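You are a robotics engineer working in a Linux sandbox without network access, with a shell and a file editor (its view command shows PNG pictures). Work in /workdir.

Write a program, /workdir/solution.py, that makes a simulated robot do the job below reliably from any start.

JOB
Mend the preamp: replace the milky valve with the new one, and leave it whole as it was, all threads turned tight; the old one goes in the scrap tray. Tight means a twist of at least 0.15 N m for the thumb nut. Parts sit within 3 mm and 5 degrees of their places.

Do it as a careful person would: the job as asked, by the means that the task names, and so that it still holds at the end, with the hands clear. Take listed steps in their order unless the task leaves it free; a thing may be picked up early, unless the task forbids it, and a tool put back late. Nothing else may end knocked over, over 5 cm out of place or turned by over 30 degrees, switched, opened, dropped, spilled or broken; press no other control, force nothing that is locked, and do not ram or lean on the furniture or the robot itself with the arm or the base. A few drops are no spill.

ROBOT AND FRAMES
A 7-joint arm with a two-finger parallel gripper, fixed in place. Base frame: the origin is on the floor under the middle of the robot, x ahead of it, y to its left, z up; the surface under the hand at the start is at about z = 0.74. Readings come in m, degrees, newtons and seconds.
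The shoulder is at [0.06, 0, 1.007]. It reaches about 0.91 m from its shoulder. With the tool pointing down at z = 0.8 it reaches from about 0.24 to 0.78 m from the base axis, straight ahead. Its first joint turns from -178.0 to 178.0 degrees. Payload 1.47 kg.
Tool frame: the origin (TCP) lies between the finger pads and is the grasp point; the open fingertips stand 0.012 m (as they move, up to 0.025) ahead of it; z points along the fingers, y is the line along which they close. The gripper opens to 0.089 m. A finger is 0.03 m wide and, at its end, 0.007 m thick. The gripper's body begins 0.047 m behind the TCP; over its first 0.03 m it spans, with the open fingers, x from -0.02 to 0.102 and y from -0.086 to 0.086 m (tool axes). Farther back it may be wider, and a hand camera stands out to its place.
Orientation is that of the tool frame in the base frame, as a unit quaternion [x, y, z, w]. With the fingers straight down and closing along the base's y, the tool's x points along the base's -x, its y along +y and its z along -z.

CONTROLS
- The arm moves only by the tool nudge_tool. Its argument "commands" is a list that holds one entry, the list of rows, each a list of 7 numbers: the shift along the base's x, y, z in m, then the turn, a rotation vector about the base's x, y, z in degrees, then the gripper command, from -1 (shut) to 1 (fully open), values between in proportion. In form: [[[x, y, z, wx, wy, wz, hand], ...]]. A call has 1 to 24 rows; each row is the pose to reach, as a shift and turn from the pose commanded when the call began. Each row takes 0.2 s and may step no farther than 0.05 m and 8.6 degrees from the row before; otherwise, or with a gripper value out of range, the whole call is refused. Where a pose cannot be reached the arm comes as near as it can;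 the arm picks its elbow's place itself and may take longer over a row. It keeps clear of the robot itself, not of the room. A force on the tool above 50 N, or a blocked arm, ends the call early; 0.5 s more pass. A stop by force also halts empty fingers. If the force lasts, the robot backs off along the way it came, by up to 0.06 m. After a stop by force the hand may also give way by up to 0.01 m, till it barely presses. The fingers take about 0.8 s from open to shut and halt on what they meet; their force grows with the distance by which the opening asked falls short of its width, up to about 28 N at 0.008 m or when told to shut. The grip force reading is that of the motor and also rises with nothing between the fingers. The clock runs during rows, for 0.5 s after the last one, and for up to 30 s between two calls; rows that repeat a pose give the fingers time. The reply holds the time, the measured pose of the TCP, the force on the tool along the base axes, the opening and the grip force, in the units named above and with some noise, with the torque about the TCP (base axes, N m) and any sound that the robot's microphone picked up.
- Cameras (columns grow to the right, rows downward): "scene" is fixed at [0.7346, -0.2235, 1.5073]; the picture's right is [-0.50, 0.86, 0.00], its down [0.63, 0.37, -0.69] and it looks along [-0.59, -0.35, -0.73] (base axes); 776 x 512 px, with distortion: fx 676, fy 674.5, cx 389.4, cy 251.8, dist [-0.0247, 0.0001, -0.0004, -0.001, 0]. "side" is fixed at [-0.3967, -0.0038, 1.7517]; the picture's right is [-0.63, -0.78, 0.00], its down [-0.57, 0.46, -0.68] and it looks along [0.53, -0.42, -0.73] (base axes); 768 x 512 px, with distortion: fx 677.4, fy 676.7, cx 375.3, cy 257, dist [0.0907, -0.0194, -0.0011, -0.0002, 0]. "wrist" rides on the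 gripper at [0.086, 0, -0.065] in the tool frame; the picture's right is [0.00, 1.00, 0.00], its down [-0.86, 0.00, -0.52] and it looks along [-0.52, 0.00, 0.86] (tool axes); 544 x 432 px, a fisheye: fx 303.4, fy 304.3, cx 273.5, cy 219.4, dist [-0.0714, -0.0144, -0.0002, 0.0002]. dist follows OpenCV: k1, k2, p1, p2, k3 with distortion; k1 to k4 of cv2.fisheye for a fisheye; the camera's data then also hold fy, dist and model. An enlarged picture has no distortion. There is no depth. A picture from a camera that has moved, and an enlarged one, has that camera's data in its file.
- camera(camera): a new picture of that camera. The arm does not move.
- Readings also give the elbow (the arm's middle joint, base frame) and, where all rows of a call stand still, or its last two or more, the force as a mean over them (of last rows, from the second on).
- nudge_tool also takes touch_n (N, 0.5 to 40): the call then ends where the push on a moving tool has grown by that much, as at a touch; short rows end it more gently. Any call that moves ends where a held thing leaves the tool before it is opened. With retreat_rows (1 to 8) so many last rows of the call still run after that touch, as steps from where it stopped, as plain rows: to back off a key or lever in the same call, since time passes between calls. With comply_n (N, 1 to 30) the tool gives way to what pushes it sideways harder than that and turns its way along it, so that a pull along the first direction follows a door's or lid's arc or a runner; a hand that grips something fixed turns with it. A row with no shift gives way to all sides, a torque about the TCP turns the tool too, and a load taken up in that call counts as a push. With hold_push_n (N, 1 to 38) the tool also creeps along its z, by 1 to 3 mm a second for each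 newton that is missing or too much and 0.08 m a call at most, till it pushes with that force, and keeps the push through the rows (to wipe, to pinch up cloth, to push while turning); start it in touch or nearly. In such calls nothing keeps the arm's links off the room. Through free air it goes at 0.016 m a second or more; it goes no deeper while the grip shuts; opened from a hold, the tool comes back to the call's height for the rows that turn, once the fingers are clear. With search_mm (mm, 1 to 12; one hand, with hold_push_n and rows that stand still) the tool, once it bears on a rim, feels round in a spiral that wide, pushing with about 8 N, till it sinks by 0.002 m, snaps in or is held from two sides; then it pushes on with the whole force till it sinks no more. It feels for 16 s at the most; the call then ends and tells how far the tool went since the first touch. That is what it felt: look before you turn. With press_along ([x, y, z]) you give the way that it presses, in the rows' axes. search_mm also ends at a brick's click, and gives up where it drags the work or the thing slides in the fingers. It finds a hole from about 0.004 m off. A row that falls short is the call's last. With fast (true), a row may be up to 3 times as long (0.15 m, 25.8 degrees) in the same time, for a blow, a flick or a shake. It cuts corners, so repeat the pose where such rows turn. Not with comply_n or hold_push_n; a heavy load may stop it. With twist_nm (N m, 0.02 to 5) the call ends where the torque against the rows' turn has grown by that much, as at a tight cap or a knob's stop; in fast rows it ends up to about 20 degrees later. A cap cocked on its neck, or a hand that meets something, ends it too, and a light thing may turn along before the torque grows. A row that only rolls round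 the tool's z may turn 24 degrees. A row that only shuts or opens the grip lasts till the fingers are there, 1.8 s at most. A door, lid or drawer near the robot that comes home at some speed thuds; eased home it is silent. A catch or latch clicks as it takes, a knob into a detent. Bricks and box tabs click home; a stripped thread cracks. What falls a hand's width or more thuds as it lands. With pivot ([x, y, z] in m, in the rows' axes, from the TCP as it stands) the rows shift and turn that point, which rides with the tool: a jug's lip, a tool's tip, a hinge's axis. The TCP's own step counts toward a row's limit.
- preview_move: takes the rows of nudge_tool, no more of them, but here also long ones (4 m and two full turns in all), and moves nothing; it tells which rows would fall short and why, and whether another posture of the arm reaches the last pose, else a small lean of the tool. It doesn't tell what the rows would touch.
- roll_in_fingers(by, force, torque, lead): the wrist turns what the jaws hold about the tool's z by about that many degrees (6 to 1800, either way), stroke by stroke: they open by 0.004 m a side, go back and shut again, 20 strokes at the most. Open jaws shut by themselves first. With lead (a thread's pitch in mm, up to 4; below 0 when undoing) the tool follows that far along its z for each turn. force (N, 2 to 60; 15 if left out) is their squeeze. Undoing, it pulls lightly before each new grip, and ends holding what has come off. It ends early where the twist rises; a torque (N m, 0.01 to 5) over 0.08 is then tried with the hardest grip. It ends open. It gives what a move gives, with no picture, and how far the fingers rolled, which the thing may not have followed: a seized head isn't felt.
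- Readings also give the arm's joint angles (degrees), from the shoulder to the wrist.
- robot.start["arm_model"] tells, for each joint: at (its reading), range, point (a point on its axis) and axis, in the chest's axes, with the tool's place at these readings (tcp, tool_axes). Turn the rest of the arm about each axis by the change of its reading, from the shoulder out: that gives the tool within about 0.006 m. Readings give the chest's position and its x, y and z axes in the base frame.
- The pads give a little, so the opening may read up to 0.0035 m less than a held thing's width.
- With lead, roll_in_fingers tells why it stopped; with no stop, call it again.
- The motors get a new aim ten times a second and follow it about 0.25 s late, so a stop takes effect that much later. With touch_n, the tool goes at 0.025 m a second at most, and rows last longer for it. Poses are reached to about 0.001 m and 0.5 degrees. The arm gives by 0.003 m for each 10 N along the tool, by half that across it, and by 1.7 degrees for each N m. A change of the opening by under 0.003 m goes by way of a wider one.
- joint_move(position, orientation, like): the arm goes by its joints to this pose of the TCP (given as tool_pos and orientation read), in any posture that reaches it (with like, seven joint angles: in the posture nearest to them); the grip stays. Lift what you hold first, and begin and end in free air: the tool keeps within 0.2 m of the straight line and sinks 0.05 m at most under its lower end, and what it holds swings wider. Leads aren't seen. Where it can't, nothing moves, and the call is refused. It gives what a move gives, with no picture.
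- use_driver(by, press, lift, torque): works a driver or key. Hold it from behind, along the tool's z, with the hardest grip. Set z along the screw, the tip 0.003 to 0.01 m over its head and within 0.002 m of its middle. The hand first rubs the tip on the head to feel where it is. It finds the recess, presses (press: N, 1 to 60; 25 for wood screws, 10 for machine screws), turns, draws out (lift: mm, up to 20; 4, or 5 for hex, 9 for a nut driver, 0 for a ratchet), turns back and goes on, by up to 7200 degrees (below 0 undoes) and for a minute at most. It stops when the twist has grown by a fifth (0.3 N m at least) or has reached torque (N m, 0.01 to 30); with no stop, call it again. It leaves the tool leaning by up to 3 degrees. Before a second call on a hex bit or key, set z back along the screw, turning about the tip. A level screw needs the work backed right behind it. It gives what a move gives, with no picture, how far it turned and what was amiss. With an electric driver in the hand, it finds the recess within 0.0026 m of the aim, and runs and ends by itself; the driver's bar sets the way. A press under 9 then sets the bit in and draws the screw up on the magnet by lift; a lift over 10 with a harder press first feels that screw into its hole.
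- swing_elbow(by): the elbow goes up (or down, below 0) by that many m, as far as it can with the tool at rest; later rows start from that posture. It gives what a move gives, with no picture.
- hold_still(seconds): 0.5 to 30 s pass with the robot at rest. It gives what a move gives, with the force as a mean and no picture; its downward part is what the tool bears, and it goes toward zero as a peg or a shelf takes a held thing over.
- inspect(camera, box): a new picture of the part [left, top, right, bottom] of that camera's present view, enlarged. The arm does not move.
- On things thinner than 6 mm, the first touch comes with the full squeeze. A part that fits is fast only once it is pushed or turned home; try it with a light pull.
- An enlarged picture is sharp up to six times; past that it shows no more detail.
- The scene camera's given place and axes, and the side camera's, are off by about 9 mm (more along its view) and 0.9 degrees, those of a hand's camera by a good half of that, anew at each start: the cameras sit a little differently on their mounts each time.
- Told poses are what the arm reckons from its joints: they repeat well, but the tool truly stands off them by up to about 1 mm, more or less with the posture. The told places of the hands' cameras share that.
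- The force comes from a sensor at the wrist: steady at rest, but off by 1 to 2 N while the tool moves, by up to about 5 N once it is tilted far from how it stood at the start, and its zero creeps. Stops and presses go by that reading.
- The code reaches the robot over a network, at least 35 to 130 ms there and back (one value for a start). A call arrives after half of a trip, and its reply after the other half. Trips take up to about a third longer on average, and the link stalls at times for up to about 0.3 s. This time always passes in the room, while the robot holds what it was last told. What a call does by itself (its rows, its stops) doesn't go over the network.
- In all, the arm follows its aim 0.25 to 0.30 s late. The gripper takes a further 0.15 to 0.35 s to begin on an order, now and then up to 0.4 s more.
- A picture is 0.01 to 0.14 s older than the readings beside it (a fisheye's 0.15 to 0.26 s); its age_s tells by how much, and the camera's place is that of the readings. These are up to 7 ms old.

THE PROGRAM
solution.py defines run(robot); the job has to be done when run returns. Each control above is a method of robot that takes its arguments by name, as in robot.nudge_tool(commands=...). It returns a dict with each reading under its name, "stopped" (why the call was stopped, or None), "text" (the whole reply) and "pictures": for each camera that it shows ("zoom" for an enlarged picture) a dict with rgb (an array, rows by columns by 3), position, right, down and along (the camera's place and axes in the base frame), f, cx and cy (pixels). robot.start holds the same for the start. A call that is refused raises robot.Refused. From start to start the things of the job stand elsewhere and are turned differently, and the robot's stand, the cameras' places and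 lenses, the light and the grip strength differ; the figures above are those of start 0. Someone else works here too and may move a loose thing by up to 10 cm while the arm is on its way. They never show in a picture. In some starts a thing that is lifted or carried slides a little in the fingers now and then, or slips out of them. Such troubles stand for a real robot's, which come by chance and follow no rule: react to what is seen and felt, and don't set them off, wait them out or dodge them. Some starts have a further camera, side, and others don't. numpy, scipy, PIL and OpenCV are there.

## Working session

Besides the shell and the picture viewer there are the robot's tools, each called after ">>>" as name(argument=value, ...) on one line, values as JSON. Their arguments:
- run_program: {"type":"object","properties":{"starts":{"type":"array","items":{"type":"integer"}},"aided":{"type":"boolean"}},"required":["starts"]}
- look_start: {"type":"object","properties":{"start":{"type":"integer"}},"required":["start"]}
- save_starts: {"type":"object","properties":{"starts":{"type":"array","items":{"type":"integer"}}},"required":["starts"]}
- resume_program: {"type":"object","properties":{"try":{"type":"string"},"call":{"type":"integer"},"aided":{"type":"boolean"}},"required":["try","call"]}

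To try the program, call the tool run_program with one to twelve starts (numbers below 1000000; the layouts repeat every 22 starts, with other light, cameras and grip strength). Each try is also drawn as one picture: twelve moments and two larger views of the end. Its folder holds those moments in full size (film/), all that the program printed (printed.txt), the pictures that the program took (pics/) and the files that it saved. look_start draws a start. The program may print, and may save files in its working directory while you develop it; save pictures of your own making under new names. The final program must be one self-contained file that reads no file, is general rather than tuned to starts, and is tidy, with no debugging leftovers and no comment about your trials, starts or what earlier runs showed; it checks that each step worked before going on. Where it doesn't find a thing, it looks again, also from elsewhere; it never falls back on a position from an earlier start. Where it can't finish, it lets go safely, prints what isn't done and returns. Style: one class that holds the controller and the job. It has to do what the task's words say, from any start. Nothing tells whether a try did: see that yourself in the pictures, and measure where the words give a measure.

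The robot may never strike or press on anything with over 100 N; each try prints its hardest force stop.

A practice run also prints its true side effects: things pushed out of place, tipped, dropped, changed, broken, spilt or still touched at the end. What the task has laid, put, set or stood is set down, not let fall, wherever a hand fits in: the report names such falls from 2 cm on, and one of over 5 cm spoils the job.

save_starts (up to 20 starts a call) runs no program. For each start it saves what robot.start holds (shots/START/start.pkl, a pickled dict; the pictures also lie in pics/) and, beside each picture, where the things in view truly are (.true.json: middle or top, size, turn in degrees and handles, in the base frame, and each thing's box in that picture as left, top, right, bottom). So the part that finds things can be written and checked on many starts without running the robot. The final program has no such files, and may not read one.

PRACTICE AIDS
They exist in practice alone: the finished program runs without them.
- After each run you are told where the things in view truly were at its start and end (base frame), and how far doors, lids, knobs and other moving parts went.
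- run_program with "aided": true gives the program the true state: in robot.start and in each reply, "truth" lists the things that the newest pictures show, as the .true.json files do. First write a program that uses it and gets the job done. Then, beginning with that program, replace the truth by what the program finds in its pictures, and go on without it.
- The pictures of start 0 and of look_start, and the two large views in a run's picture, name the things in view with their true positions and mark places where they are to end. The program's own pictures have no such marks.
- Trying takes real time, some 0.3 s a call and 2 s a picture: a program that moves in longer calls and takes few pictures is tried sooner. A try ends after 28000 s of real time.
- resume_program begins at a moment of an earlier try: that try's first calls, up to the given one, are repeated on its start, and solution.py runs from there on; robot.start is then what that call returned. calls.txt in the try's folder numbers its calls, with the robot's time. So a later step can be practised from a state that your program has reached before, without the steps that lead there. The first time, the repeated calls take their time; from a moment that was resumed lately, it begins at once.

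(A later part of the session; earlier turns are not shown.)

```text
truly, at the start (base frame, m): valve guard middle [0.566, -0.291, 0.859], turned -135.0 degrees; thumb nut middle [0.614, -0.243, 0.892], turned -135.0 degrees; thumb nut middle [0.518, -0.339, 0.892], turned -135.0 degrees; valve middle [0.585, -0.272, 0.828], turned -135.0 degrees; new valve middle [0.435, -0.285, 0.782], turned 124.0 degrees; milky valve middle [0.548, -0.309, 0.828], turned -135.0 degrees; scrap tray top [0.725, -0.18, 0.744], turned -137.0 degrees
truly, at the end (base frame, m): valve guard middle [0.566, -0.291, 0.859], turned -135.0 degrees; thumb nut middle [0.614, -0.243, 0.892], turned -135.0 degrees; thumb nut middle [0.518, -0.339, 0.892], turned -135.0 degrees; valve middle [0.585, -0.272, 0.828], turned -135.0 degrees; new valve middle [0.344, -0.204, 0.756], turned 37.0 degrees; milky valve middle [0.548, -0.309, 0.828], turned -135.0 degrees; scrap tray top [0.725, -0.18, 0.744], turned -137.0 degrees; preamp gain knob middle [0.491, -0.306, 0.764], turned to -140.0 degrees (shut -140.0, open 140.0); valve preamp middle [0.583, -0.308, 0.817], turned -135.0 degrees; pop shield middle [0.357, -0.541, 0.869], turned -85.0 degrees; stand stem middle [0.272, -0.499, 0.78], turned -135.0 degrees; valve holder middle [0.509, -0.486, 0.751], turned -161.0 degrees; shield holder middle [0.357, -0.541, 0.752], turned -85.0 degrees; scrap tray middle [0.725, -0.18, 0.754], turned -137.0 degrees; stand base middle [0.22, -0.614, 0.758], turned -135.0 degrees
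truly, parts that move: red power switch turns from -14 (shut) to 14 (open) degrees: -14 at the start, -14 to -14 on the way, -14 at the end; preamp gain knob turns from -140 (shut) to 140 (open) degrees: -140 at the start, -140 to -140 on the way, -140 at the end
MOVED leaflet [ 0.839 -0.474  0.873] -141.0 -> [ 0.434 -0.823  0.873] -135.0 0 clock 25.3 tcp [ 0.2944 -0.4918  1.1003]
real 54.44906806945801 33.6
MOVED leaflet [ 0.434 -0.823  0.873] -135.0 -> [ 0.839 -0.474  0.873] -141.0 0 clock 37.9 tcp [ 0.5666 -0.2905  1.02  ]
real 102.18356442451477 55.1
    grip 82.8 in tool [-0.0012 -0.0006  0.0262] 124.0 0 open 0.0284 None None
    carry 83.7 in tool [-0.0013 -0.0002  0.0263] 124.0 0 open 0.0284 None None
    carry 84.9 in tool [-0.0012 -0.0006  0.0265] 124.0 0 open 0.0284 None None
    carry 86.1 in tool [-0.0011 -0.0009  0.0266] 124.0 0 open 0.0284 None None
    carry 87.3 in tool [-0.0008 -0.0006  0.0259] 124.0 0 open 0.0284 None None
    carry 88.5 in tool [-0.0007  0.0003  0.0263] 124.0 0 open 0.0284 None None
    set 90.5 in tool [-0.0013 -0.0001  0.0259] 124.0 0 open 0.0284 stopped in row 6: the force on the tool changed by as much as was asked; the commanded pose now lies on the row's line, as far along as the tool got None
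    let go 91.7 in tool [-0.0013 -0.0001  0.0268] 124.0 0 open 0.0499 None None
    grip 98.9 in tool [0.0001 0.0005 0.0256] 123.0 1 open 0.0284 None None
    carry 99.8 in tool [0.0005 0.0002 0.0264] 123.0 1 open 0.0284 None None
    carry 101.0 in tool [ 0.0001 -0.0002  0.0264] 123.0 1 open 0.0284 None None
    carry 102.2 in tool [ 0.0289 -0.      0.1734] 47.0 90 open 0.0 None thud
clock: 102.2
tool_pos: [0.3559, -0.2253, 0.9295]
orientation: [0.479, 0.878, 0.001, 0.002]
ft_force: [-0.6, 0.2, 0.1]
moment: [-0.02, -0.07, 0.0]
opening: 0.0
grip_force: 23.3
joint angles: [-38.9, -16.4, 1.5, 140.4, 0.6, 55.8, -160.6]
elbow: [0.0352, 0.0209, 1.303]
joints allow a turn about the tool's z of: [360.0, -20.0]
chest position: [-0.0002, 0.0002, 1.0071]
chest axes: [[1.0, 0.0, 0.0001], [0.0, 1.0, 0.0], [-0.0001, 0.0, 1.0]]
heard: thud
    lost 102.2 in tool [0.0248 0.0009 0.1734] 37.0 92 open 0.0 None thud
real 165.35456943511963 102.2

start 4: the program ran to its end; ended at 89 s after 77 calls; force stops 0; side effects: none; picture: runs/009_start4/film.png
truly, at the start (base frame, m): valve guard middle [0.556, 0.145, 0.859], turned -90.0 degrees; thumb nut middle [0.556, 0.213, 0.892], turned -90.0 degrees; thumb nut middle [0.556, 0.077, 0.892], turned -90.0 degrees; valve middle [0.556, 0.171, 0.828], turned -90.0 degrees; new valve middle [0.425, 0.303, 0.782], turned 48.0 degrees; milky valve middle [0.556, 0.119, 0.828], turned -90.0 degrees; scrap tray top [0.675, 0.328, 0.744], turned -97.0 degrees; pop shield middle [0.585, -0.18, 0.869], turned -40.0 degrees; preamp gain knob middle [0.513, 0.081, 0.764], turned to -140.0 degrees (shut -140.0, open 140.0); stand stem middle [0.495, -0.21, 0.78], turned -90.0 degrees; shield holder middle [0.585, -0.18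, 0.752], turned -40.0 degrees; valve preamp middle [0.58, 0.145, 0.817], turned -90.0 degrees; valve holder middle [0.654, -0.053, 0.751], turned -72.0 degrees
truly, at the end (base frame, m): valve guard middle [0.556, 0.145, 0.859], turned -90.0 degrees; thumb nut middle [0.556, 0.213, 0.892], turned -90.0 degrees; thumb nut middle [0.556, 0.077, 0.892], turned -90.0 degrees; valve middle [0.556, 0.171, 0.828], turned -90.0 degrees; new valve middle [0.461, 0.316, 0.756], turned 129.0 degrees; milky valve middle [0.556, 0.119, 0.828], turned -90.0 degrees; scrap tray top [0.675, 0.328, 0.744], turned -97.0 degrees; valve preamp middle [0.58, 0.145, 0.817], turned -90.0 degrees; yellow synth lead middle [0.565, 0.451, 0.743]; preamp gain knob middle [0.513, 0.081, 0.764], turned to -140.0 degrees (shut -140.0, open 140.0); scrap tray middle [0.675, 0.328, 0.754], turned -97.0 degrees; yellow synth plug middle [0.683, 0.438, 0.747], turned -86.0 degrees; yellow synth plug middle [0.681, 0.48, 0.747], turned -86.0 degrees; red power switch middle [0.691, 0.572, 0.856], turned to -14.0 degrees (shut -14.0, open 14.0); green synth lead middle [0.534, 0.64, 0.743]; desktop synth cutoff knob middle [0.716, 0.628, 0.86], turned to 75.0 degrees (shut -140.0, open 140.0)
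truly, parts that move: preamp gain knob turns from -140 (shut) to 140 (open) degrees: -140 at the start, -140 to -140 on the way, -140 at the end; red power switch turns from -14 (shut) to 14 (open) degrees: -14 at the start, -14 to -14 on the way, -14 at the end; desktop synth cutoff knob turns from -140 (shut) to 140 (open) degrees: 75 at the start, 75 to 75 on the way, 75 at the end
MOVED leaflet [0.881 0.225 0.873] -94.0 -> [ 0.839 -0.325  0.873] -90.0 0 clock 24.0 tcp [ 0.5063 -0.1894  1.1004]
real 50.79677891731262 32.5
MOVED leaflet [ 0.839 -0.325  0.873] -90.0 -> [0.881 0.225 0.873] -94.0 0 clock 36.6 tcp [0.5559 0.145  1.0197]
real 100.02771735191345 53.8
    grip 81.3 in tool [-0.0001  0.0002  0.0269] 48.0 0 open 0.0287 None None
    carry 82.2 in tool [0.0002 0.0001 0.0269] 48.0 0 open 0.0287 None None
    carry 83.3 in tool [-0.0001 -0.0004  0.0269] 48.0 0 open 0.0287 None None
    carry 84.5 in tool [-0.0009  0.0001  0.0269] 48.0 0 open 0.0287 None None
    carry 85.9 in tool [-0.0103  0.0327  0.1714] 128.0 90 open 0.0 None thud
clock: 85.9
tool_pos: [0.4257, 0.3036, 0.9295]
orientation: [0.384, 0.924, -0.001, 0.0]
ft_force: [-0.8, 0.0, 0.3]
moment: [-0.01, -0.12, 0.0]
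opening: 0.0
grip_force: 21.3
joint angles: [15.2, 3.7, 24.9, 119.4, -1.8, 57.4, -93.8]
elbow: [0.1179, 0.039, 1.2959]
joints allow a turn about the tool's z of: [270.0, -80.0]
chest position: [0.0002, 0.0002, 1.007]
chest axes: [[1.0, 0.0, 0.0], [0.0, 1.0, 0.0], [0.0, 0.0, 1.0]]
heard: thud
    lost 85.9 in tool [-0.016   0.0341  0.1734] 129.0 92 open 0.0 None thud
real 152.88232588768005 85.9

start 5: the program ran to its end; ended at 93 s after 77 calls; force stops 0; side effects: none; picture: runs/009_start5/film.png
truly, at the start (base frame, m): valve guard middle [0.245, -0.556, 0.859], turned -180.0 degrees; thumb nut middle [0.313, -0.556, 0.892], turned -180.0 degrees; thumb nut middle [0.177, -0.556, 0.892], turned -180.0 degrees; valve middle [0.271, -0.556, 0.828], turned -180.0 degrees; new valve middle [0.149, -0.383, 0.782], turned -61.0 degrees; milky valve middle [0.219, -0.556, 0.828], turned -180.0 degrees; scrap tray top [0.433, -0.566, 0.744], turned 168.0 degrees; preamp gain knob middle [0.181, -0.513, 0.764], turned to -140.0 degrees (shut -140.0, open 140.0); valve preamp middle [0.245, -0.58, 0.817], turned -180.0 degrees; pop shield middle [-0.08, -0.585, 0.869], turned -130.0 degrees; valve holder middle [0.027, -0.538, 0.751], turned 161.0 degrees
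truly, at the end (base frame, m): valve guard middle [0.245, -0.556, 0.859], turned -180.0 degrees; thumb nut middle [0.313, -0.556, 0.892], turned -180.0 degrees; thumb nut middle [0.177, -0.556, 0.892], turned -180.0 degrees; valve middle [0.271, -0.556, 0.828], turned -180.0 degrees; new valve middle [0.127, -0.286, 0.782], turned -59.0 degrees; milky valve middle [0.219, -0.556, 0.828], turned -180.0 degrees; scrap tray top [0.433, -0.566, 0.744], turned 168.0 degrees; preamp gain knob middle [0.181, -0.513, 0.764], turned to -140.0 degrees (shut -140.0, open 140.0); valve holder middle [0.027, -0.538, 0.751], turned 161.0 degrees; valve preamp middle [0.245, -0.58, 0.817], turned -180.0 degrees; pop shield middle [-0.08, -0.585, 0.869], turned -130.0 degrees; stand stem middle [-0.11, -0.495, 0.78], turned 180.0 degrees; shield holder middle [-0.08, -0.585, 0.752], turned -130.0 degrees; scrap tray middle [0.433, -0.566, 0.754], turned 168.0 degrees; stand base middle [-0.228, -0.54, 0.758], turned -180.0 degrees
truly, parts that move: preamp gain knob turns from -140 (shut) to 140 (open) degrees: -140 at the start, -140 to -140 on the way, -140 at the end; red power switch turns from -14 (shut) to 14 (open) degrees: -14 at the start, -14 to -14 on the way, -14 at the end
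MOVED leaflet [ 0.251 -0.826  0.873] 165.0 -> [-0.225 -0.839  0.873] 180.0 0 clock 25.6 tcp [-0.0888 -0.5059  1.1003]
MOVED leaflet [-0.225 -0.839  0.873] 180.0 -> [ 0.251 -0.826  0.873] 165.0 0 clock 27.7 tcp [ 0.1311 -0.5362  1.1001]
real 57.915011405944824 35.7
real 107.9154965877533 57.4
    grip 85.5 in tool [-0.0008  0.0006  0.0258] -61.0 0 open 0.0285 None None
    carry 86.4 in tool [0.0004 0.0003 0.0268] -61.0 0 open 0.0285 None None
    carry 87.6 in tool [0.0007 0.0007 0.0261] -61.0 0 open 0.0285 None None
    carry 88.8 in tool [0.0003 0.0004 0.0268] -61.0 0 open 0.0285 None None
    carry 90.3 in tool [ 0.052  -0.083   0.1481] -59.0 0 open 0.0 stopped in row 3: the held thing left the tool; the commanded pose is now the measured one thud
clock: 90.3
tool_pos: [0.1489, -0.3821, 0.9297]
orientation: [0.924, 0.383, 0.001, -0.002]
ft_force: [0.0, -0.1, 0.0]
moment: [0.02, 0.0, 0.0]
opening: 0.0
grip_force: 22.7
joint angles: [-114.7, -14.9, 36.0, 135.8, 10.4, 57.0, -130.3]
elbow: [0.102, 0.0181, 1.301]
joints allow a turn about the tool's z of: [350.0, -50.0]
chest position: [0.0, 0.0001, 1.007]
chest axes: [[1.0, 0.0, 0.0], [0.0, 1.0, 0.0], [0.0, 0.0, 1.0]]
heard: thud
stopped in row 3: the held thing left the tool; the commanded pose is now the measured one
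    lost 90.3 in tool [ 0.052  -0.083   0.1481] -59.0 0 open 0.0 stopped in row 3: the held thing left the tool; the commanded pose is now the measured one thud
real 156.9939203262329 90.3

start 6: the program ran to its end; ended at 67 s after 61 calls; force stops 0; side effects: none; picture: runs/009_start6/film.png
truly, at the start (base frame, m): valve guard middle [0.602, -0.326, 0.859], turned -135.0 degrees; thumb nut middle [0.65, -0.278, 0.892], turned -135.0 degrees; thumb nut middle [0.554, -0.374, 0.892], turned -135.0 degrees; valve middle [0.62, -0.308, 0.828], turned -135.0 degrees; new valve middle [0.298, -0.354, 0.755], turned -104.0 degrees; milky valve middle [0.583, -0.344, 0.828], turned -135.0 degrees; scrap tray top [0.739, -0.216, 0.744], turned -137.0 degrees; pop shield middle [0.392, -0.576, 0.869], turned -85.0 degrees; stand stem middle [0.308, -0.534, 0.78], turned -135.0 degrees
truly, at the end (base frame, m): valve guard middle [0.602, -0.326, 0.859], turned -135.0 degrees; thumb nut middle [0.65, -0.278, 0.892], turned -135.0 degrees; thumb nut middle [0.554, -0.374, 0.892], turned -135.0 degrees; valve middle [0.62, -0.308, 0.828], turned -135.0 degrees; new valve middle [0.298, -0.354, 0.755], turned -104.0 degrees; milky valve middle [0.583, -0.344, 0.828], turned -135.0 degrees; scrap tray top [0.739, -0.216, 0.744], turned -137.0 degrees; pop shield middle [0.392, -0.576, 0.869], turned -85.0 degrees; valve holder middle [0.395, -0.371, 0.751], turned -100.0 degrees; stand stem middle [0.308, -0.534, 0.78], turned -135.0 degrees; preamp gain knob middle [0.526, -0.341, 0.764], turned to -140.0 degrees (shut -140.0, open 140.0); shield holder middle [0.392, -0.576, 0.752], turned -85.0 degrees; stand base middle [0.256,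 -0.649, 0.758], turned -135.0 degrees; valve preamp middle [0.619, -0.343, 0.817], turned -135.0 degrees
truly, parts that move: preamp gain knob turns from -140 (shut) to 140 (open) degrees: -140 at the start, -140 to -140 on the way, -140 at the end; red power switch turns from -14 (shut) to 14 (open) degrees: -14 at the start, -14 to -14 on the way, -14 at the end
real 55.548649311065674 32.3
real 100.50788927078247 52.8

start 7: the program ran to its end; ended at 123 s after 108 calls; force stops 0; side effects: none; picture: runs/009_start7/film.png
truly, at the start (base frame, m): valve guard middle [0.637, -0.291, 0.859], turned -135.0 degrees; thumb nut middle [0.685, -0.243, 0.892], turned -135.0 degrees; thumb nut middle [0.589, -0.339, 0.892], turned -135.0 degrees; valve middle [0.655, -0.272, 0.828], turned -135.0 degrees; new valve middle [0.503, -0.407, 0.782], turned -35.0 degrees; milky valve middle [0.619, -0.309, 0.828], turned -135.0 degrees; scrap tray top [0.729, -0.137, 0.744], turned -144.0 degrees
truly, at the end (base frame, m): valve guard middle [0.637, -0.291, 0.859], turned -135.0 degrees; thumb nut middle [0.685, -0.243, 0.892], turned -135.0 degrees; thumb nut middle [0.589, -0.339, 0.892], turned -135.0 degrees; valve middle [0.655, -0.272, 0.828], turned -135.0 degrees; new valve middle [0.503, -0.407, 0.782], turned -36.0 degrees; milky valve middle [0.619, -0.309, 0.828], turned -135.0 degrees; scrap tray top [0.729, -0.137, 0.744], turned -144.0 degrees; pop shield middle [0.428, -0.541, 0.869], turned -85.0 degrees; preamp gain knob middle [0.562, -0.306, 0.764], turned to -140.0 degrees (shut -140.0, open 140.0); valve holder middle [0.464, -0.298, 0.751], turned -136.0 degrees; shield holder middle [0.428, -0.541, 0.752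], turned -85.0 degrees; stand stem middle [0.343, -0.499, 0.78], turned -135.0 degrees; valve preamp middle [0.654, -0.308, 0.817], turned -135.0 degrees; stand base middle [0.291, -0.614, 0.758], turned -135.0 degrees; leaflet middle [0.845, -0.466, 0.873], turned -151.0 degrees; scrap tray middle [0.729, -0.137, 0.754], turned -144.0 degrees
truly, parts that move: preamp gain knob turns from -140 (shut) to 140 (open) degrees: -140 at the start, -140 to -140 on the way, -140 at the end; red power switch turns from -14 (shut) to 14 (open) degrees: -14 at the start, -14 to -14 on the way, -14 at the end
real 47.178024768829346 31.1
real 95.42490482330322 51.9
    grip 79.9 in tool [0.0002 0.     0.0255] -35.0 0 open 0.0284 None None
    carry 80.7 in tool [0.0011 0.0002 0.0263] -35.0 0 open 0.0284 None None
    carry 82.1 in tool [0.0008 0.0006 0.0256] -35.0 0 open 0.0284 None None
    carry 83.3 in tool [0.0006 0.0003 0.0263] -35.0 0 open 0.0284 None None
    carry 84.5 in tool [ 0.0009 -0.0002  0.0263] -35.0 0 open 0.0284 None None
    carry 85.7 in tool [ 0.0007 -0.0002  0.026 ] -35.0 0 open 0.0284 None None
    set 87.6 in tool [-0.      0.0001  0.0257] -35.0 0 open 0.0284 stopped in row 6: the force on the tool changed by as much as was asked; the commanded pose now lies on the row's line, as far along as the tool got None
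    let go 89.0 in tool [-0.      0.0001  0.0257] -35.0 0 open 0.05 None None
    grip 95.8 in tool [0.0001 0.0002 0.026 ] -35.0 0 open 0.0284 None None
    carry 96.8 in tool [0.0011 0.0005 0.0265] -35.0 0 open 0.0284 None None
    carry 98.1 in tool [0.0006 0.0005 0.0264] -35.0 0 open 0.0284 None None
    carry 99.3 in tool [0.0004 0.0005 0.0269] -35.0 0 open 0.0284 None None
    carry 100.5 in tool [0.0005 0.0002 0.0267] -35.0 0 open 0.0284 None None
    carry 101.8 in tool [ 0.0009 -0.0002  0.0265] -35.0 0 open 0.0284 None None
    set 103.7 in tool [0.0002 0.0003 0.0259] -35.0 0 open 0.0284 stopped in row 6: the force on the tool changed by as much as was asked; the commanded pose now lies on the row's line, as far along as the tool got None
    let go 104.9 in tool [ 0.0007 -0.0006  0.0269] -35.0 0 open 0.05 None None
    grip 111.6 in tool [-0.0004  0.0003  0.0259] -36.0 1 open 0.0284 None None
    carry 112.5 in tool [-0.0002 -0.0005  0.0269] -36.0 1 open 0.0284 None None
    carry 113.8 in tool [-0.0006  0.0006  0.0263] -36.0 1 open 0.0284 None None
    carry 115.2 in tool [-0.0007  0.      0.0267] -36.0 1 open 0.0284 None None
    carry 116.4 in tool [-0.0005  0.0007  0.0269] -36.0 1 open 0.0284 None None
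    carry 117.7 in tool [-0.0003 -0.0001  0.0266] -36.0 1 open 0.0284 None None
    set 119.6 in tool [-0.0004  0.0004  0.026 ] -36.0 0 open 0.0284 stopped in row 6: the force on the tool changed by as much as was asked; the commanded pose now lies on the row's line, as far along as the tool got None
    let go 120.8 in tool [-0.0004  0.0005  0.027 ] -36.0 0 open 0.05 None None
real 195.74212765693665 122.6

start 8: the program ran to its end; ended at 126 s after 108 calls; force stops 0; side effects: none; picture: runs/009_start8/film.png
truly, at the start (base frame, m): valve guard middle [0.556, 0.095, 0.859], turned -90.0 degrees; thumb nut middle [0.556, 0.163, 0.892], turned -90.0 degrees; thumb nut middle [0.556, 0.027, 0.892], turned -90.0 degrees; valve middle [0.556, 0.121, 0.828], turned -90.0 degrees; new valve middle [0.507, -0.129, 0.782], turned -11.0 degrees; milky valve middle [0.556, 0.069, 0.828], turned -90.0 degrees; scrap tray top [0.615, 0.29, 0.744], turned -74.0 degrees; scrap tray middle [0.615, 0.29, 0.754], turned -74.0 degrees; yellow synth lead middle [0.565, 0.401, 0.743]; valve preamp middle [0.58, 0.095, 0.817], turned -90.0 degrees; red power switch middle [0.691, 0.522, 0.856], turned to -14.0 degrees (shut -14.0, open 14.0); preamp gain knob middle [0.513, 0.031, 0.764], turned to -140.0 degrees (shut -140.0, open 140.0); valve holder middle [0.418, 0.033, 0.751], turned -90.0 degrees; yellow synth plug middle [0.683, 0.389, 0.747], turned -86.0 degrees; yellow synth plug middle [0.68, 0.431, 0.747], turned -86.0 degrees
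truly, at the end (base frame, m): valve guard middle [0.556, 0.095, 0.859], turned -90.0 degrees; thumb nut middle [0.556, 0.163, 0.892], turned -90.0 degrees; thumb nut middle [0.556, 0.027, 0.892], turned -90.0 degrees; valve middle [0.556, 0.121, 0.828], turned -90.0 degrees; new valve middle [0.508, -0.129, 0.782], turned -11.0 degrees; milky valve middle [0.556, 0.069, 0.828], turned -90.0 degrees; scrap tray top [0.615, 0.29, 0.744], turned -74.0 degrees; pop shield middle [0.585, -0.23, 0.869], turned -40.0 degrees; stand stem middle [0.495, -0.26, 0.78], turned -90.0 degrees; shield holder middle [0.585, -0.23, 0.752], turned -40.0 degrees; preamp gain knob middle [0.513, 0.031, 0.764], turned to -140.0 degrees (shut -140.0, open 140.0); valve holder middle [0.418, 0.033, 0.751], turned -90.0 degrees; valve preamp middle [0.58, 0.095, 0.817], turned -90.0 degrees; stand base middle [0.54, -0.378, 0.758], turned -90.0 degrees; leaflet middle [0.839, -0.375, 0.873], turned -90.0 degrees; leaflet middle [0.867, 0.128, 0.873], turned -75.0 degrees
truly, parts that move: red power switch turns from -14 (shut) to 14 (open) degrees: -14 at the start, -14 to -14 on the way, -14 at the end; preamp gain knob turns from -140 (shut) to 140 (open) degrees: -140 at the start, -140 to -140 on the way, -140 at the end; desktop synth cutoff knob turns from -140 (shut) to 140 (open) degrees: 75 at the start, 75 to 75 on the way, 75 at the end; desktop synth volume knob turns from -140 (shut) to 140 (open) degrees: -60 at the start, -60 to -60 on the way, -60 at the end
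aflet [0.867 0.128 0.873] -75.0 -> [ 0.839 -0.375  0.873] -90.0 0 clock 118.0 tcp [ 0.5072 -0.129   0.9293]
MOVED leaflet [ 0.839 -0.375  0.873] -90.0 -> [0.867 0.128 0.873] -75.0 0 clock 118.0 tcp [ 0.5072 -0.129   0.9293]
    carry 118.0 in tool [ 0.0001 -0.0002  0.0263] -11.0 1 open 0.0289 None None
    carry 119.2 in tool [-0.0005  0.0002  0.0267] -11.0 1 open 0.0289 None None
MOVED leaflet [0.867 0.128 0.873] -75.0 -> [ 0.839 -0.375  0.873] -90.0 0 clock 120.6 tcp [ 0.5078 -0.129   0.9288]
MOVED leaflet [ 0.839 -0.375  0.873] -90.0 -> [0.867 0.128 0.873] -75.0 0 clock 120.6 tcp [ 0.5078 -0.129   0.9288]
    carry 120.6 in tool [-0.0001  0.0002  0.0268] -11.0 1 open 0.0289 None None
MOVED leaflet [0.867 0.128 0.873] -75.0 -> [ 0.839 -0.375  0.873] -90.0 0 clock 121.8 tcp [ 0.5082 -0.1291  0.8301]
MOVED leaflet [ 0.839 -0.375  0.873] -90.0 -> [0.867 0.128 0.873] -75.0 0 clock 121.8 tcp [ 0.5082 -0.1291  0.8301]
    carry 121.8 in tool [ 0.0001 -0.0002  0.0271] -11.0 1 open 0.0289 None None
MOVED leaflet [0.867 0.128 0.873] -75.0 -> [ 0.839 -0.375  0.873] -90.0 0 clock 121.8 tcp [ 0.5082 -0.1291  0.8301]
MOVED leaflet [ 0.839 -0.375  0.873] -90.0 -> [0.867 0.128 0.873] -75.0 0 clock 121.8 tcp [ 0.5082 -0.1291  0.8301]
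MOVED leaflet [0.867 0.128 0.873] -75.0 -> [ 0.839 -0.375  0.873] -90.0 0 clock 121.8 tcp [ 0.5082 -0.1291  0.8301]
MOVED leaflet [ 0.839 -0.375  0.873] -90.0 -> [0.867 0.128 0.873] -75.0 0 clock 121.8 tcp [ 0.5082 -0.1291  0.8301]
MOVED leaflet [0.867 0.128 0.873] -75.0 -> [ 0.839 -0.375  0.873] -90.0 0 clock 123.7 tcp [ 0.5079 -0.1288  0.8093]
MOVED leaflet [ 0.839 -0.375  0.873] -90.0 -> [0.867 0.128 0.873] -75.0 0 clock 123.7 tcp [ 0.5079 -0.1288  0.8093]
    set 123.7 in tool [-0.0002  0.      0.0263] -11.0 0 open 0.0289 stopped in row 6: the force on the tool changed by as much as was asked; the commanded pose now lies on the row's line, as far along as the tool got None
MOVED leaflet [0.867 0.128 0.873] -75.0 -> [ 0.839 -0.375  0.873] -90.0 0 clock 125.1 tcp [ 0.5079 -0.1288  0.8092]
MOVED leaflet [ 0.839 -0.375  0.873] -90.0 -> [0.867 0.128 0.873] -75.0 0 clock 125.1 tcp [ 0.5079 -0.1288  0.8092]
    let go 125.1 in tool [-0.0002  0.      0.0272] -11.0 0 open 0.0497 None None
MOVED leaflet [0.867 0.128 0.873] -75.0 -> [ 0.839 -0.375  0.873] -90.0 0 clock 126.1 tcp [ 0.5066 -0.1287  0.8795]
MOVED leaflet [ 0.839 -0.375  0.873] -90.0 -> [0.867 0.128 0.873] -75.0 0 clock 126.1 tcp [ 0.5066 -0.1287  0.8795]
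real 192.8558850288391 126.1

start 9: the program ran to its end; ended at 119 s after 107 calls; force stops 0; side effects: none; picture: runs/009_start9/film.png
truly, at the start (base frame, m): valve guard middle [0.538, 0.39, 0.859], turned -45.0 degrees; thumb nut middle [0.49, 0.438, 0.892], turned -45.0 degrees; thumb nut middle [0.586, 0.342, 0.892], turned -45.0 degrees; valve middle [0.52, 0.408, 0.828], turned -45.0 degrees; new valve middle [0.649, 0.277, 0.782], turned 76.0 degrees; milky valve middle [0.556, 0.371, 0.828], turned -45.0 degrees; scrap tray top [0.434, 0.578, 0.744], turned -59.0 degrees; preamp gain knob middle [0.553, 0.314, 0.764], turned to -140.0 degrees (shut -140.0, open 140.0); valve preamp middle [0.555, 0.407, 0.817], turned -45.0 degrees; valve holder middle [0.551, 0.253, 0.751], turned -49.0 degrees
truly, at the end (base frame, m): valve guard middle [0.538, 0.39, 0.859], turned -45.0 degrees; thumb nut middle [0.49, 0.438, 0.892], turned -45.0 degrees; thumb nut middle [0.586, 0.342, 0.892], turned -45.0 degrees; valve middle [0.52, 0.408, 0.828], turned -45.0 degrees; new valve middle [0.648, 0.277, 0.782], turned 73.0 degrees; milky valve middle [0.556, 0.371, 0.828], turned -45.0 degrees; scrap tray top [0.434, 0.578, 0.744], turned -59.0 degrees; preamp gain knob middle [0.553, 0.314, 0.764], turned to -140.0 degrees (shut -140.0, open 140.0); valve holder middle [0.551, 0.253, 0.751], turned -49.0 degrees; pop shield middle [0.788, 0.18, 0.869], turned 5.0 degrees; valve preamp middle [0.555, 0.407, 0.817], turned -45.0 degrees; shield holder middle [0.788, 0.18, 0.752], turned 5.0 degrees; stand stem middle [0.746, 0.095, 0.78], turned -45.0 degrees; stand base middle [0.861, 0.044, 0.758], turned -45.0 degrees;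 leaflet middle [0.72, 0.612, 0.873], turned -44.0 degrees; scrap tray middle [0.434, 0.578, 0.754], turned -59.0 degrees
truly, parts that move: preamp gain knob turns from -140 (shut) to 140 (open) degrees: -140 at the start, -140 to -140 on the way, -140 at the end; red power switch turns from -14 (shut) to 14 (open) degrees: -14 at the start, -14 to -14 on the way, -14 at the end; desktop synth cutoff knob turns from -140 (shut) to 140 (open) degrees: 75 at the start, 75 to 75 on the way, 75 at the end; desktop synth volume knob turns from -140 (shut) to 140 (open) degrees: -60 at the start, -60 to -60 on the way, -60 at the end
real 47.5960590839386 31.2
real 95.63776540756226 52.3
    grip 75.7 in tool [-0.0002  0.      0.0262] 76.0 0 open 0.0289 None None
    carry 76.8 in tool [0.0003 0.0001 0.0264] 76.0 0 open 0.0289 None None
    carry 78.1 in tool [0.0001 0.0003 0.0269] 76.0 0 open 0.0289 None None
    carry 79.5 in tool [ 0.0007 -0.0002  0.0266] 76.0 0 open 0.0289 None None
    carry 80.7 in tool [ 0.0005 -0.0002  0.027 ] 76.0 0 open 0.0289 None None
    carry 82.0 in tool [0.0008 0.0003 0.0266] 76.0 0 open 0.0289 None None
    set 84.1 in tool [0.0004 0.0001 0.0271] 76.0 0 open 0.0289 stopped in row 6: the force on the tool changed by as much as was asked; the commanded pose now lies on the row's line, as far along as the tool got None
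    let go 85.5 in tool [0.0004 0.0001 0.0271] 76.0 0 open 0.0503 None None
    grip 92.2 in tool [-0.0003 -0.0004  0.0256] 76.0 1 open 0.0289 None None
    carry 93.2 in tool [ 0.0001 -0.0003  0.0264] 76.0 1 open 0.0289 None None
    carry 94.4 in tool [-0.0002  0.0001  0.0265] 76.0 1 open 0.0289 None None
    carry 95.8 in tool [-0.0001 -0.0001  0.0263] 73.0 0 open 0.0285 None None
    carry 97.0 in tool [ 0.0002 -0.0002  0.0269] 73.0 0 open 0.0285 None None
    carry 98.2 in tool [0.0004 0.0005 0.0262] 73.0 0 open 0.0285 None None
    set 100.2 in tool [-0.     0.     0.026] 73.0 0 open 0.0285 stopped in row 6: the force on the tool changed by as much as was asked; the commanded pose now lies on the row's line, as far along as the tool got None
    let go 101.6 in tool [-0.     0.     0.027] 73.0 0 open 0.0499 None None
    grip 108.2 in tool [ 0.0001 -0.0001  0.026 ] 73.0 0 open 0.0285 None None
    carry 109.2 in tool [-0.      0.0004  0.027 ] 73.0 0 open 0.0285 None None
    carry 110.4 in tool [0.0004 0.0003 0.0258] 73.0 0 open 0.0285 None None
    carry 111.8 in tool [0.0005 0.0004 0.0264] 73.0 0 open 0.0285 None None
    carry 113.1 in tool [0.0002 0.0005 0.0268] 73.0 0 open 0.0285 None None
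    carry 114.3 in tool [0.0005 0.     0.0267] 73.0 0 open 0.0285 None None
    set 116.3 in tool [0.0003 0.0004 0.0259] 73.0 0 open 0.0285 stopped in row 6: the force on the tool changed by as much as was asked; the commanded pose now lies on the row's line, as far along as the tool got None
    let go 117.5 in tool [ 0.001  -0.0003  0.0258] 73.0 0 open 0.0499 None None
real 195.72011947631836 118.7

start 10: the program ran to its end; ended at 69 s after 61 calls; force stops 0; side effects: none; picture: runs/009_start10/film.png
truly, at the start (base frame, m): valve guard middle [0.566, -0.291, 0.859], turned -135.0 degrees; thumb nut middle [0.614, -0.243, 0.892], turned -135.0 degrees; thumb nut middle [0.518, -0.339, 0.892], turned -135.0 degrees; valve middle [0.585, -0.272, 0.828], turned -135.0 degrees; new valve middle [0.668, -0.443, 0.782], turned -96.0 degrees; milky valve middle [0.548, -0.309, 0.828], turned -135.0 degrees; scrap tray top [0.745, -0.171, 0.744], turned -133.0 degrees; preamp gain knob middle [0.491, -0.306, 0.764], turned to -140.0 degrees (shut -140.0, open 140.0); valve preamp middle [0.583, -0.308, 0.817], turned -135.0 degrees; valve holder middle [0.431, -0.413, 0.751], turned -118.0 degrees; pop shield middle [0.357, -0.541, 0.869], turned -85.0 degrees; scrap tray middle [0.745, -0.171, 0.754], turned -133.0 degrees
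truly, at the end (base frame, m): valve guard middle [0.566, -0.291, 0.859], turned -135.0 degrees; thumb nut middle [0.614, -0.243, 0.892], turned -135.0 degrees; thumb nut middle [0.518, -0.339, 0.892], turned -135.0 degrees; valve middle [0.585, -0.272, 0.828], turned -135.0 degrees; new valve middle [0.668, -0.443, 0.782], turned -96.0 degrees; milky valve middle [0.548, -0.309, 0.828], turned -135.0 degrees; scrap tray top [0.745, -0.171, 0.744], turned -133.0 degrees; valve preamp middle [0.583, -0.308, 0.817], turned -135.0 degrees; preamp gain knob middle [0.491, -0.306, 0.764], turned to -140.0 degrees (shut -140.0, open 140.0); pop shield middle [0.357, -0.541, 0.869], turned -85.0 degrees; valve holder middle [0.431, -0.413, 0.751], turned -118.0 degrees; leaflet middle [0.797, -0.569, 0.873], turned -135.0 degrees; scrap tray middle [0.745, -0.171, 0.754], turned -133.0 degrees; shield holder middle [0.357, -0.541, 0.752], turned -85.0 degrees; stand stem middle [0.272, -0.499, 0.78], turned -135.0 degrees
truly, parts that move: preamp gain knob turns from -140 (shut) to 140 (open) degrees: -140 at the start, -140 to -140 on the way, -140 at the end; red power switch turns from -14 (shut) to 14 (open) degrees: -14 at the start, -14 to -14 on the way, -14 at the end
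real 59.210217237472534 34.9
MOVED leaflet [ 0.434 -0.823  0.873] -135.0 -> [ 0.797 -0.569  0.873] -135.0 0 clock 39.2 tcp [ 0.5659 -0.291   1.0201]
real 110.11475729942322 56.5

start 11: the program ran to its end; ended at 113 s after 94 calls; force stops 0; side effects: none; picture: runs/009_start11/film.png
truly, at the start (base frame, m): valve guard middle [0.531, -0.397, 0.859], turned -135.0 degrees; thumb nut middle [0.579, -0.349, 0.892], turned -135.0 degrees; thumb nut middle [0.483, -0.445, 0.892], turned -135.0 degrees; valve middle [0.549, -0.378, 0.828], turned -135.0 degrees; new valve middle [0.365, -0.575, 0.782], turned -67.0 degrees; milky valve middle [0.513, -0.415, 0.828], turned -135.0 degrees; scrap tray top [0.609, -0.229, 0.744], turned -130.0 degrees; pop shield middle [0.322, -0.647, 0.869], turned -85.0 degrees; stand stem middle [0.237, -0.605, 0.78], turned -135.0 degrees; valve holder middle [0.346, -0.415, 0.751], turned -146.0 degrees
truly, at the end (base frame, m): valve guard middle [0.531, -0.397, 0.859], turned -135.0 degrees; thumb nut middle [0.579, -0.349, 0.892], turned -135.0 degrees; thumb nut middle [0.483, -0.445, 0.892], turned -135.0 degrees; valve middle [0.549, -0.378, 0.828], turned -135.0 degrees; new valve middle [0.375, -0.634, 0.756], turned 15.0 degrees; milky valve middle [0.513, -0.415, 0.828], turned -135.0 degrees; scrap tray top [0.609, -0.229, 0.744], turned -130.0 degrees; pop shield middle [0.322, -0.647, 0.869], turned -85.0 degrees; shield holder middle [0.322, -0.647, 0.752], turned -85.0 degrees; stand stem middle [0.237, -0.605, 0.78], turned -135.0 degrees; valve holder middle [0.346, -0.415, 0.751], turned -146.0 degrees; preamp gain knob middle [0.456, -0.412, 0.764], turned to -140.0 degrees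 (shut -140.0, open 140.0); stand base middle [0.185, -0.72, 0.758], turned -135.0 degrees; valve preamp middle [0.548, -0.414, 0.817], turned -135.0 degrees; leaflet middle [0.398, -0.929, 0.873], turned -135.0 degrees; leaflet middle [0.736, -0.587, 0.873], turned -121.0 degrees
truly, parts that move: red power switch turns from -14 (shut) to 14 (open) degrees: -14 at the start, -14 to -14 on the way, -14 at the end; preamp gain knob turns from -140 (shut) to 140 (open) degrees: -140 at the start, -140 to -140 on the way, -140 at the end
k 104.3 tcp [ 0.365  -0.5751  0.9278]
    carry 104.3 in tool [ 0.0001 -0.0001  0.0258] -67.0 0 open 0.0285 None None
    carry 106.3 in tool [ 0.0003 -0.0001  0.0256] -67.0 0 open 0.0285 None None
MOVED leaflet [ 0.736 -0.587  0.873] -121.0 -> [ 0.398 -0.929  0.873] -135.0 0 clock 107.7 tcp [ 0.3652 -0.5756  0.9286]
MOVED leaflet [ 0.398 -0.929  0.873] -135.0 -> [ 0.736 -0.587  0.873] -121.0 0 clock 107.7 tcp [ 0.3652 -0.5756  0.9286]
    carry 107.7 in tool [-0.0004 -0.      0.0256] -68.0 1 open 0.0285 None None
MOVED leaflet [ 0.736 -0.587  0.873] -121.0 -> [ 0.398 -0.929  0.873] -135.0 0 clock 109.1 tcp [ 0.3656 -0.5752  0.8282]
MOVED leaflet [ 0.398 -0.929  0.873] -135.0 -> [ 0.736 -0.587  0.873] -121.0 0 clock 109.1 tcp [ 0.3656 -0.5752  0.8282]
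    carry 109.1 in tool [0.0004 0.0002 0.0252] -68.0 0 open 0.0285 None None
MOVED leaflet [ 0.736 -0.587  0.873] -121.0 -> [ 0.398 -0.929  0.873] -135.0 0 clock 109.1 tcp [ 0.3656 -0.5752  0.8282]
MOVED leaflet [ 0.398 -0.929  0.873] -135.0 -> [ 0.736 -0.587  0.873] -121.0 0 clock 109.1 tcp [ 0.3656 -0.5752  0.8282]
MOVED leaflet [ 0.736 -0.587  0.873] -121.0 -> [ 0.398 -0.929  0.873] -135.0 0 clock 109.1 tcp [ 0.3656 -0.5752  0.8282]
MOVED leaflet [ 0.398 -0.929  0.873] -135.0 -> [ 0.736 -0.587  0.873] -121.0 0 clock 109.1 tcp [ 0.3656 -0.5752  0.8282]
MOVED leaflet [ 0.736 -0.587  0.873] -121.0 -> [ 0.398 -0.929  0.873] -135.0 0 clock 111.1 tcp [ 0.3652 -0.5756  0.808 ]
MOVED leaflet [ 0.398 -0.929  0.873] -135.0 -> [ 0.736 -0.587  0.873] -121.0 0 clock 111.1 tcp [ 0.3652 -0.5756  0.808 ]
    set 111.1 in tool [0.0001 0.0008 0.025 ] -68.0 0 open 0.0285 stopped in row 6: the force on the tool changed by as much as was asked; the commanded pose now lies on the row's line, as far along as the tool got None
MOVED leaflet [ 0.736 -0.587  0.873] -121.0 -> [ 0.398 -0.929  0.873] -135.0 0 clock 112.3 tcp [ 0.3652 -0.5755  0.808 ]
MOVED leaflet [ 0.398 -0.929  0.873] -135.0 -> [ 0.736 -0.587  0.873] -121.0 0 clock 112.3 tcp [ 0.3652 -0.5755  0.808 ]
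    let go 112.3 in tool [-0.0024  0.0069  0.026 ] -68.0 10 open 0.0499 None None
MOVED new valve [ 0.37  -0.581  0.782] -68.0 -> [ 0.375 -0.633  0.757] 12.0 91 clock 113.3 tcp [ 0.3653 -0.5741  0.8794]
MOVED leaflet [ 0.736 -0.587  0.873] -121.0 -> [ 0.398 -0.929  0.873] -135.0 0 clock 113.3 tcp [ 0.3653 -0.5741  0.8794]
MOVED leaflet [ 0.398 -0.929  0.873] -135.0 -> [ 0.736 -0.587  0.873] -121.0 0 clock 113.3 tcp [ 0.3653 -0.5741  0.8794]
real 184.5694591999054 113.3
```

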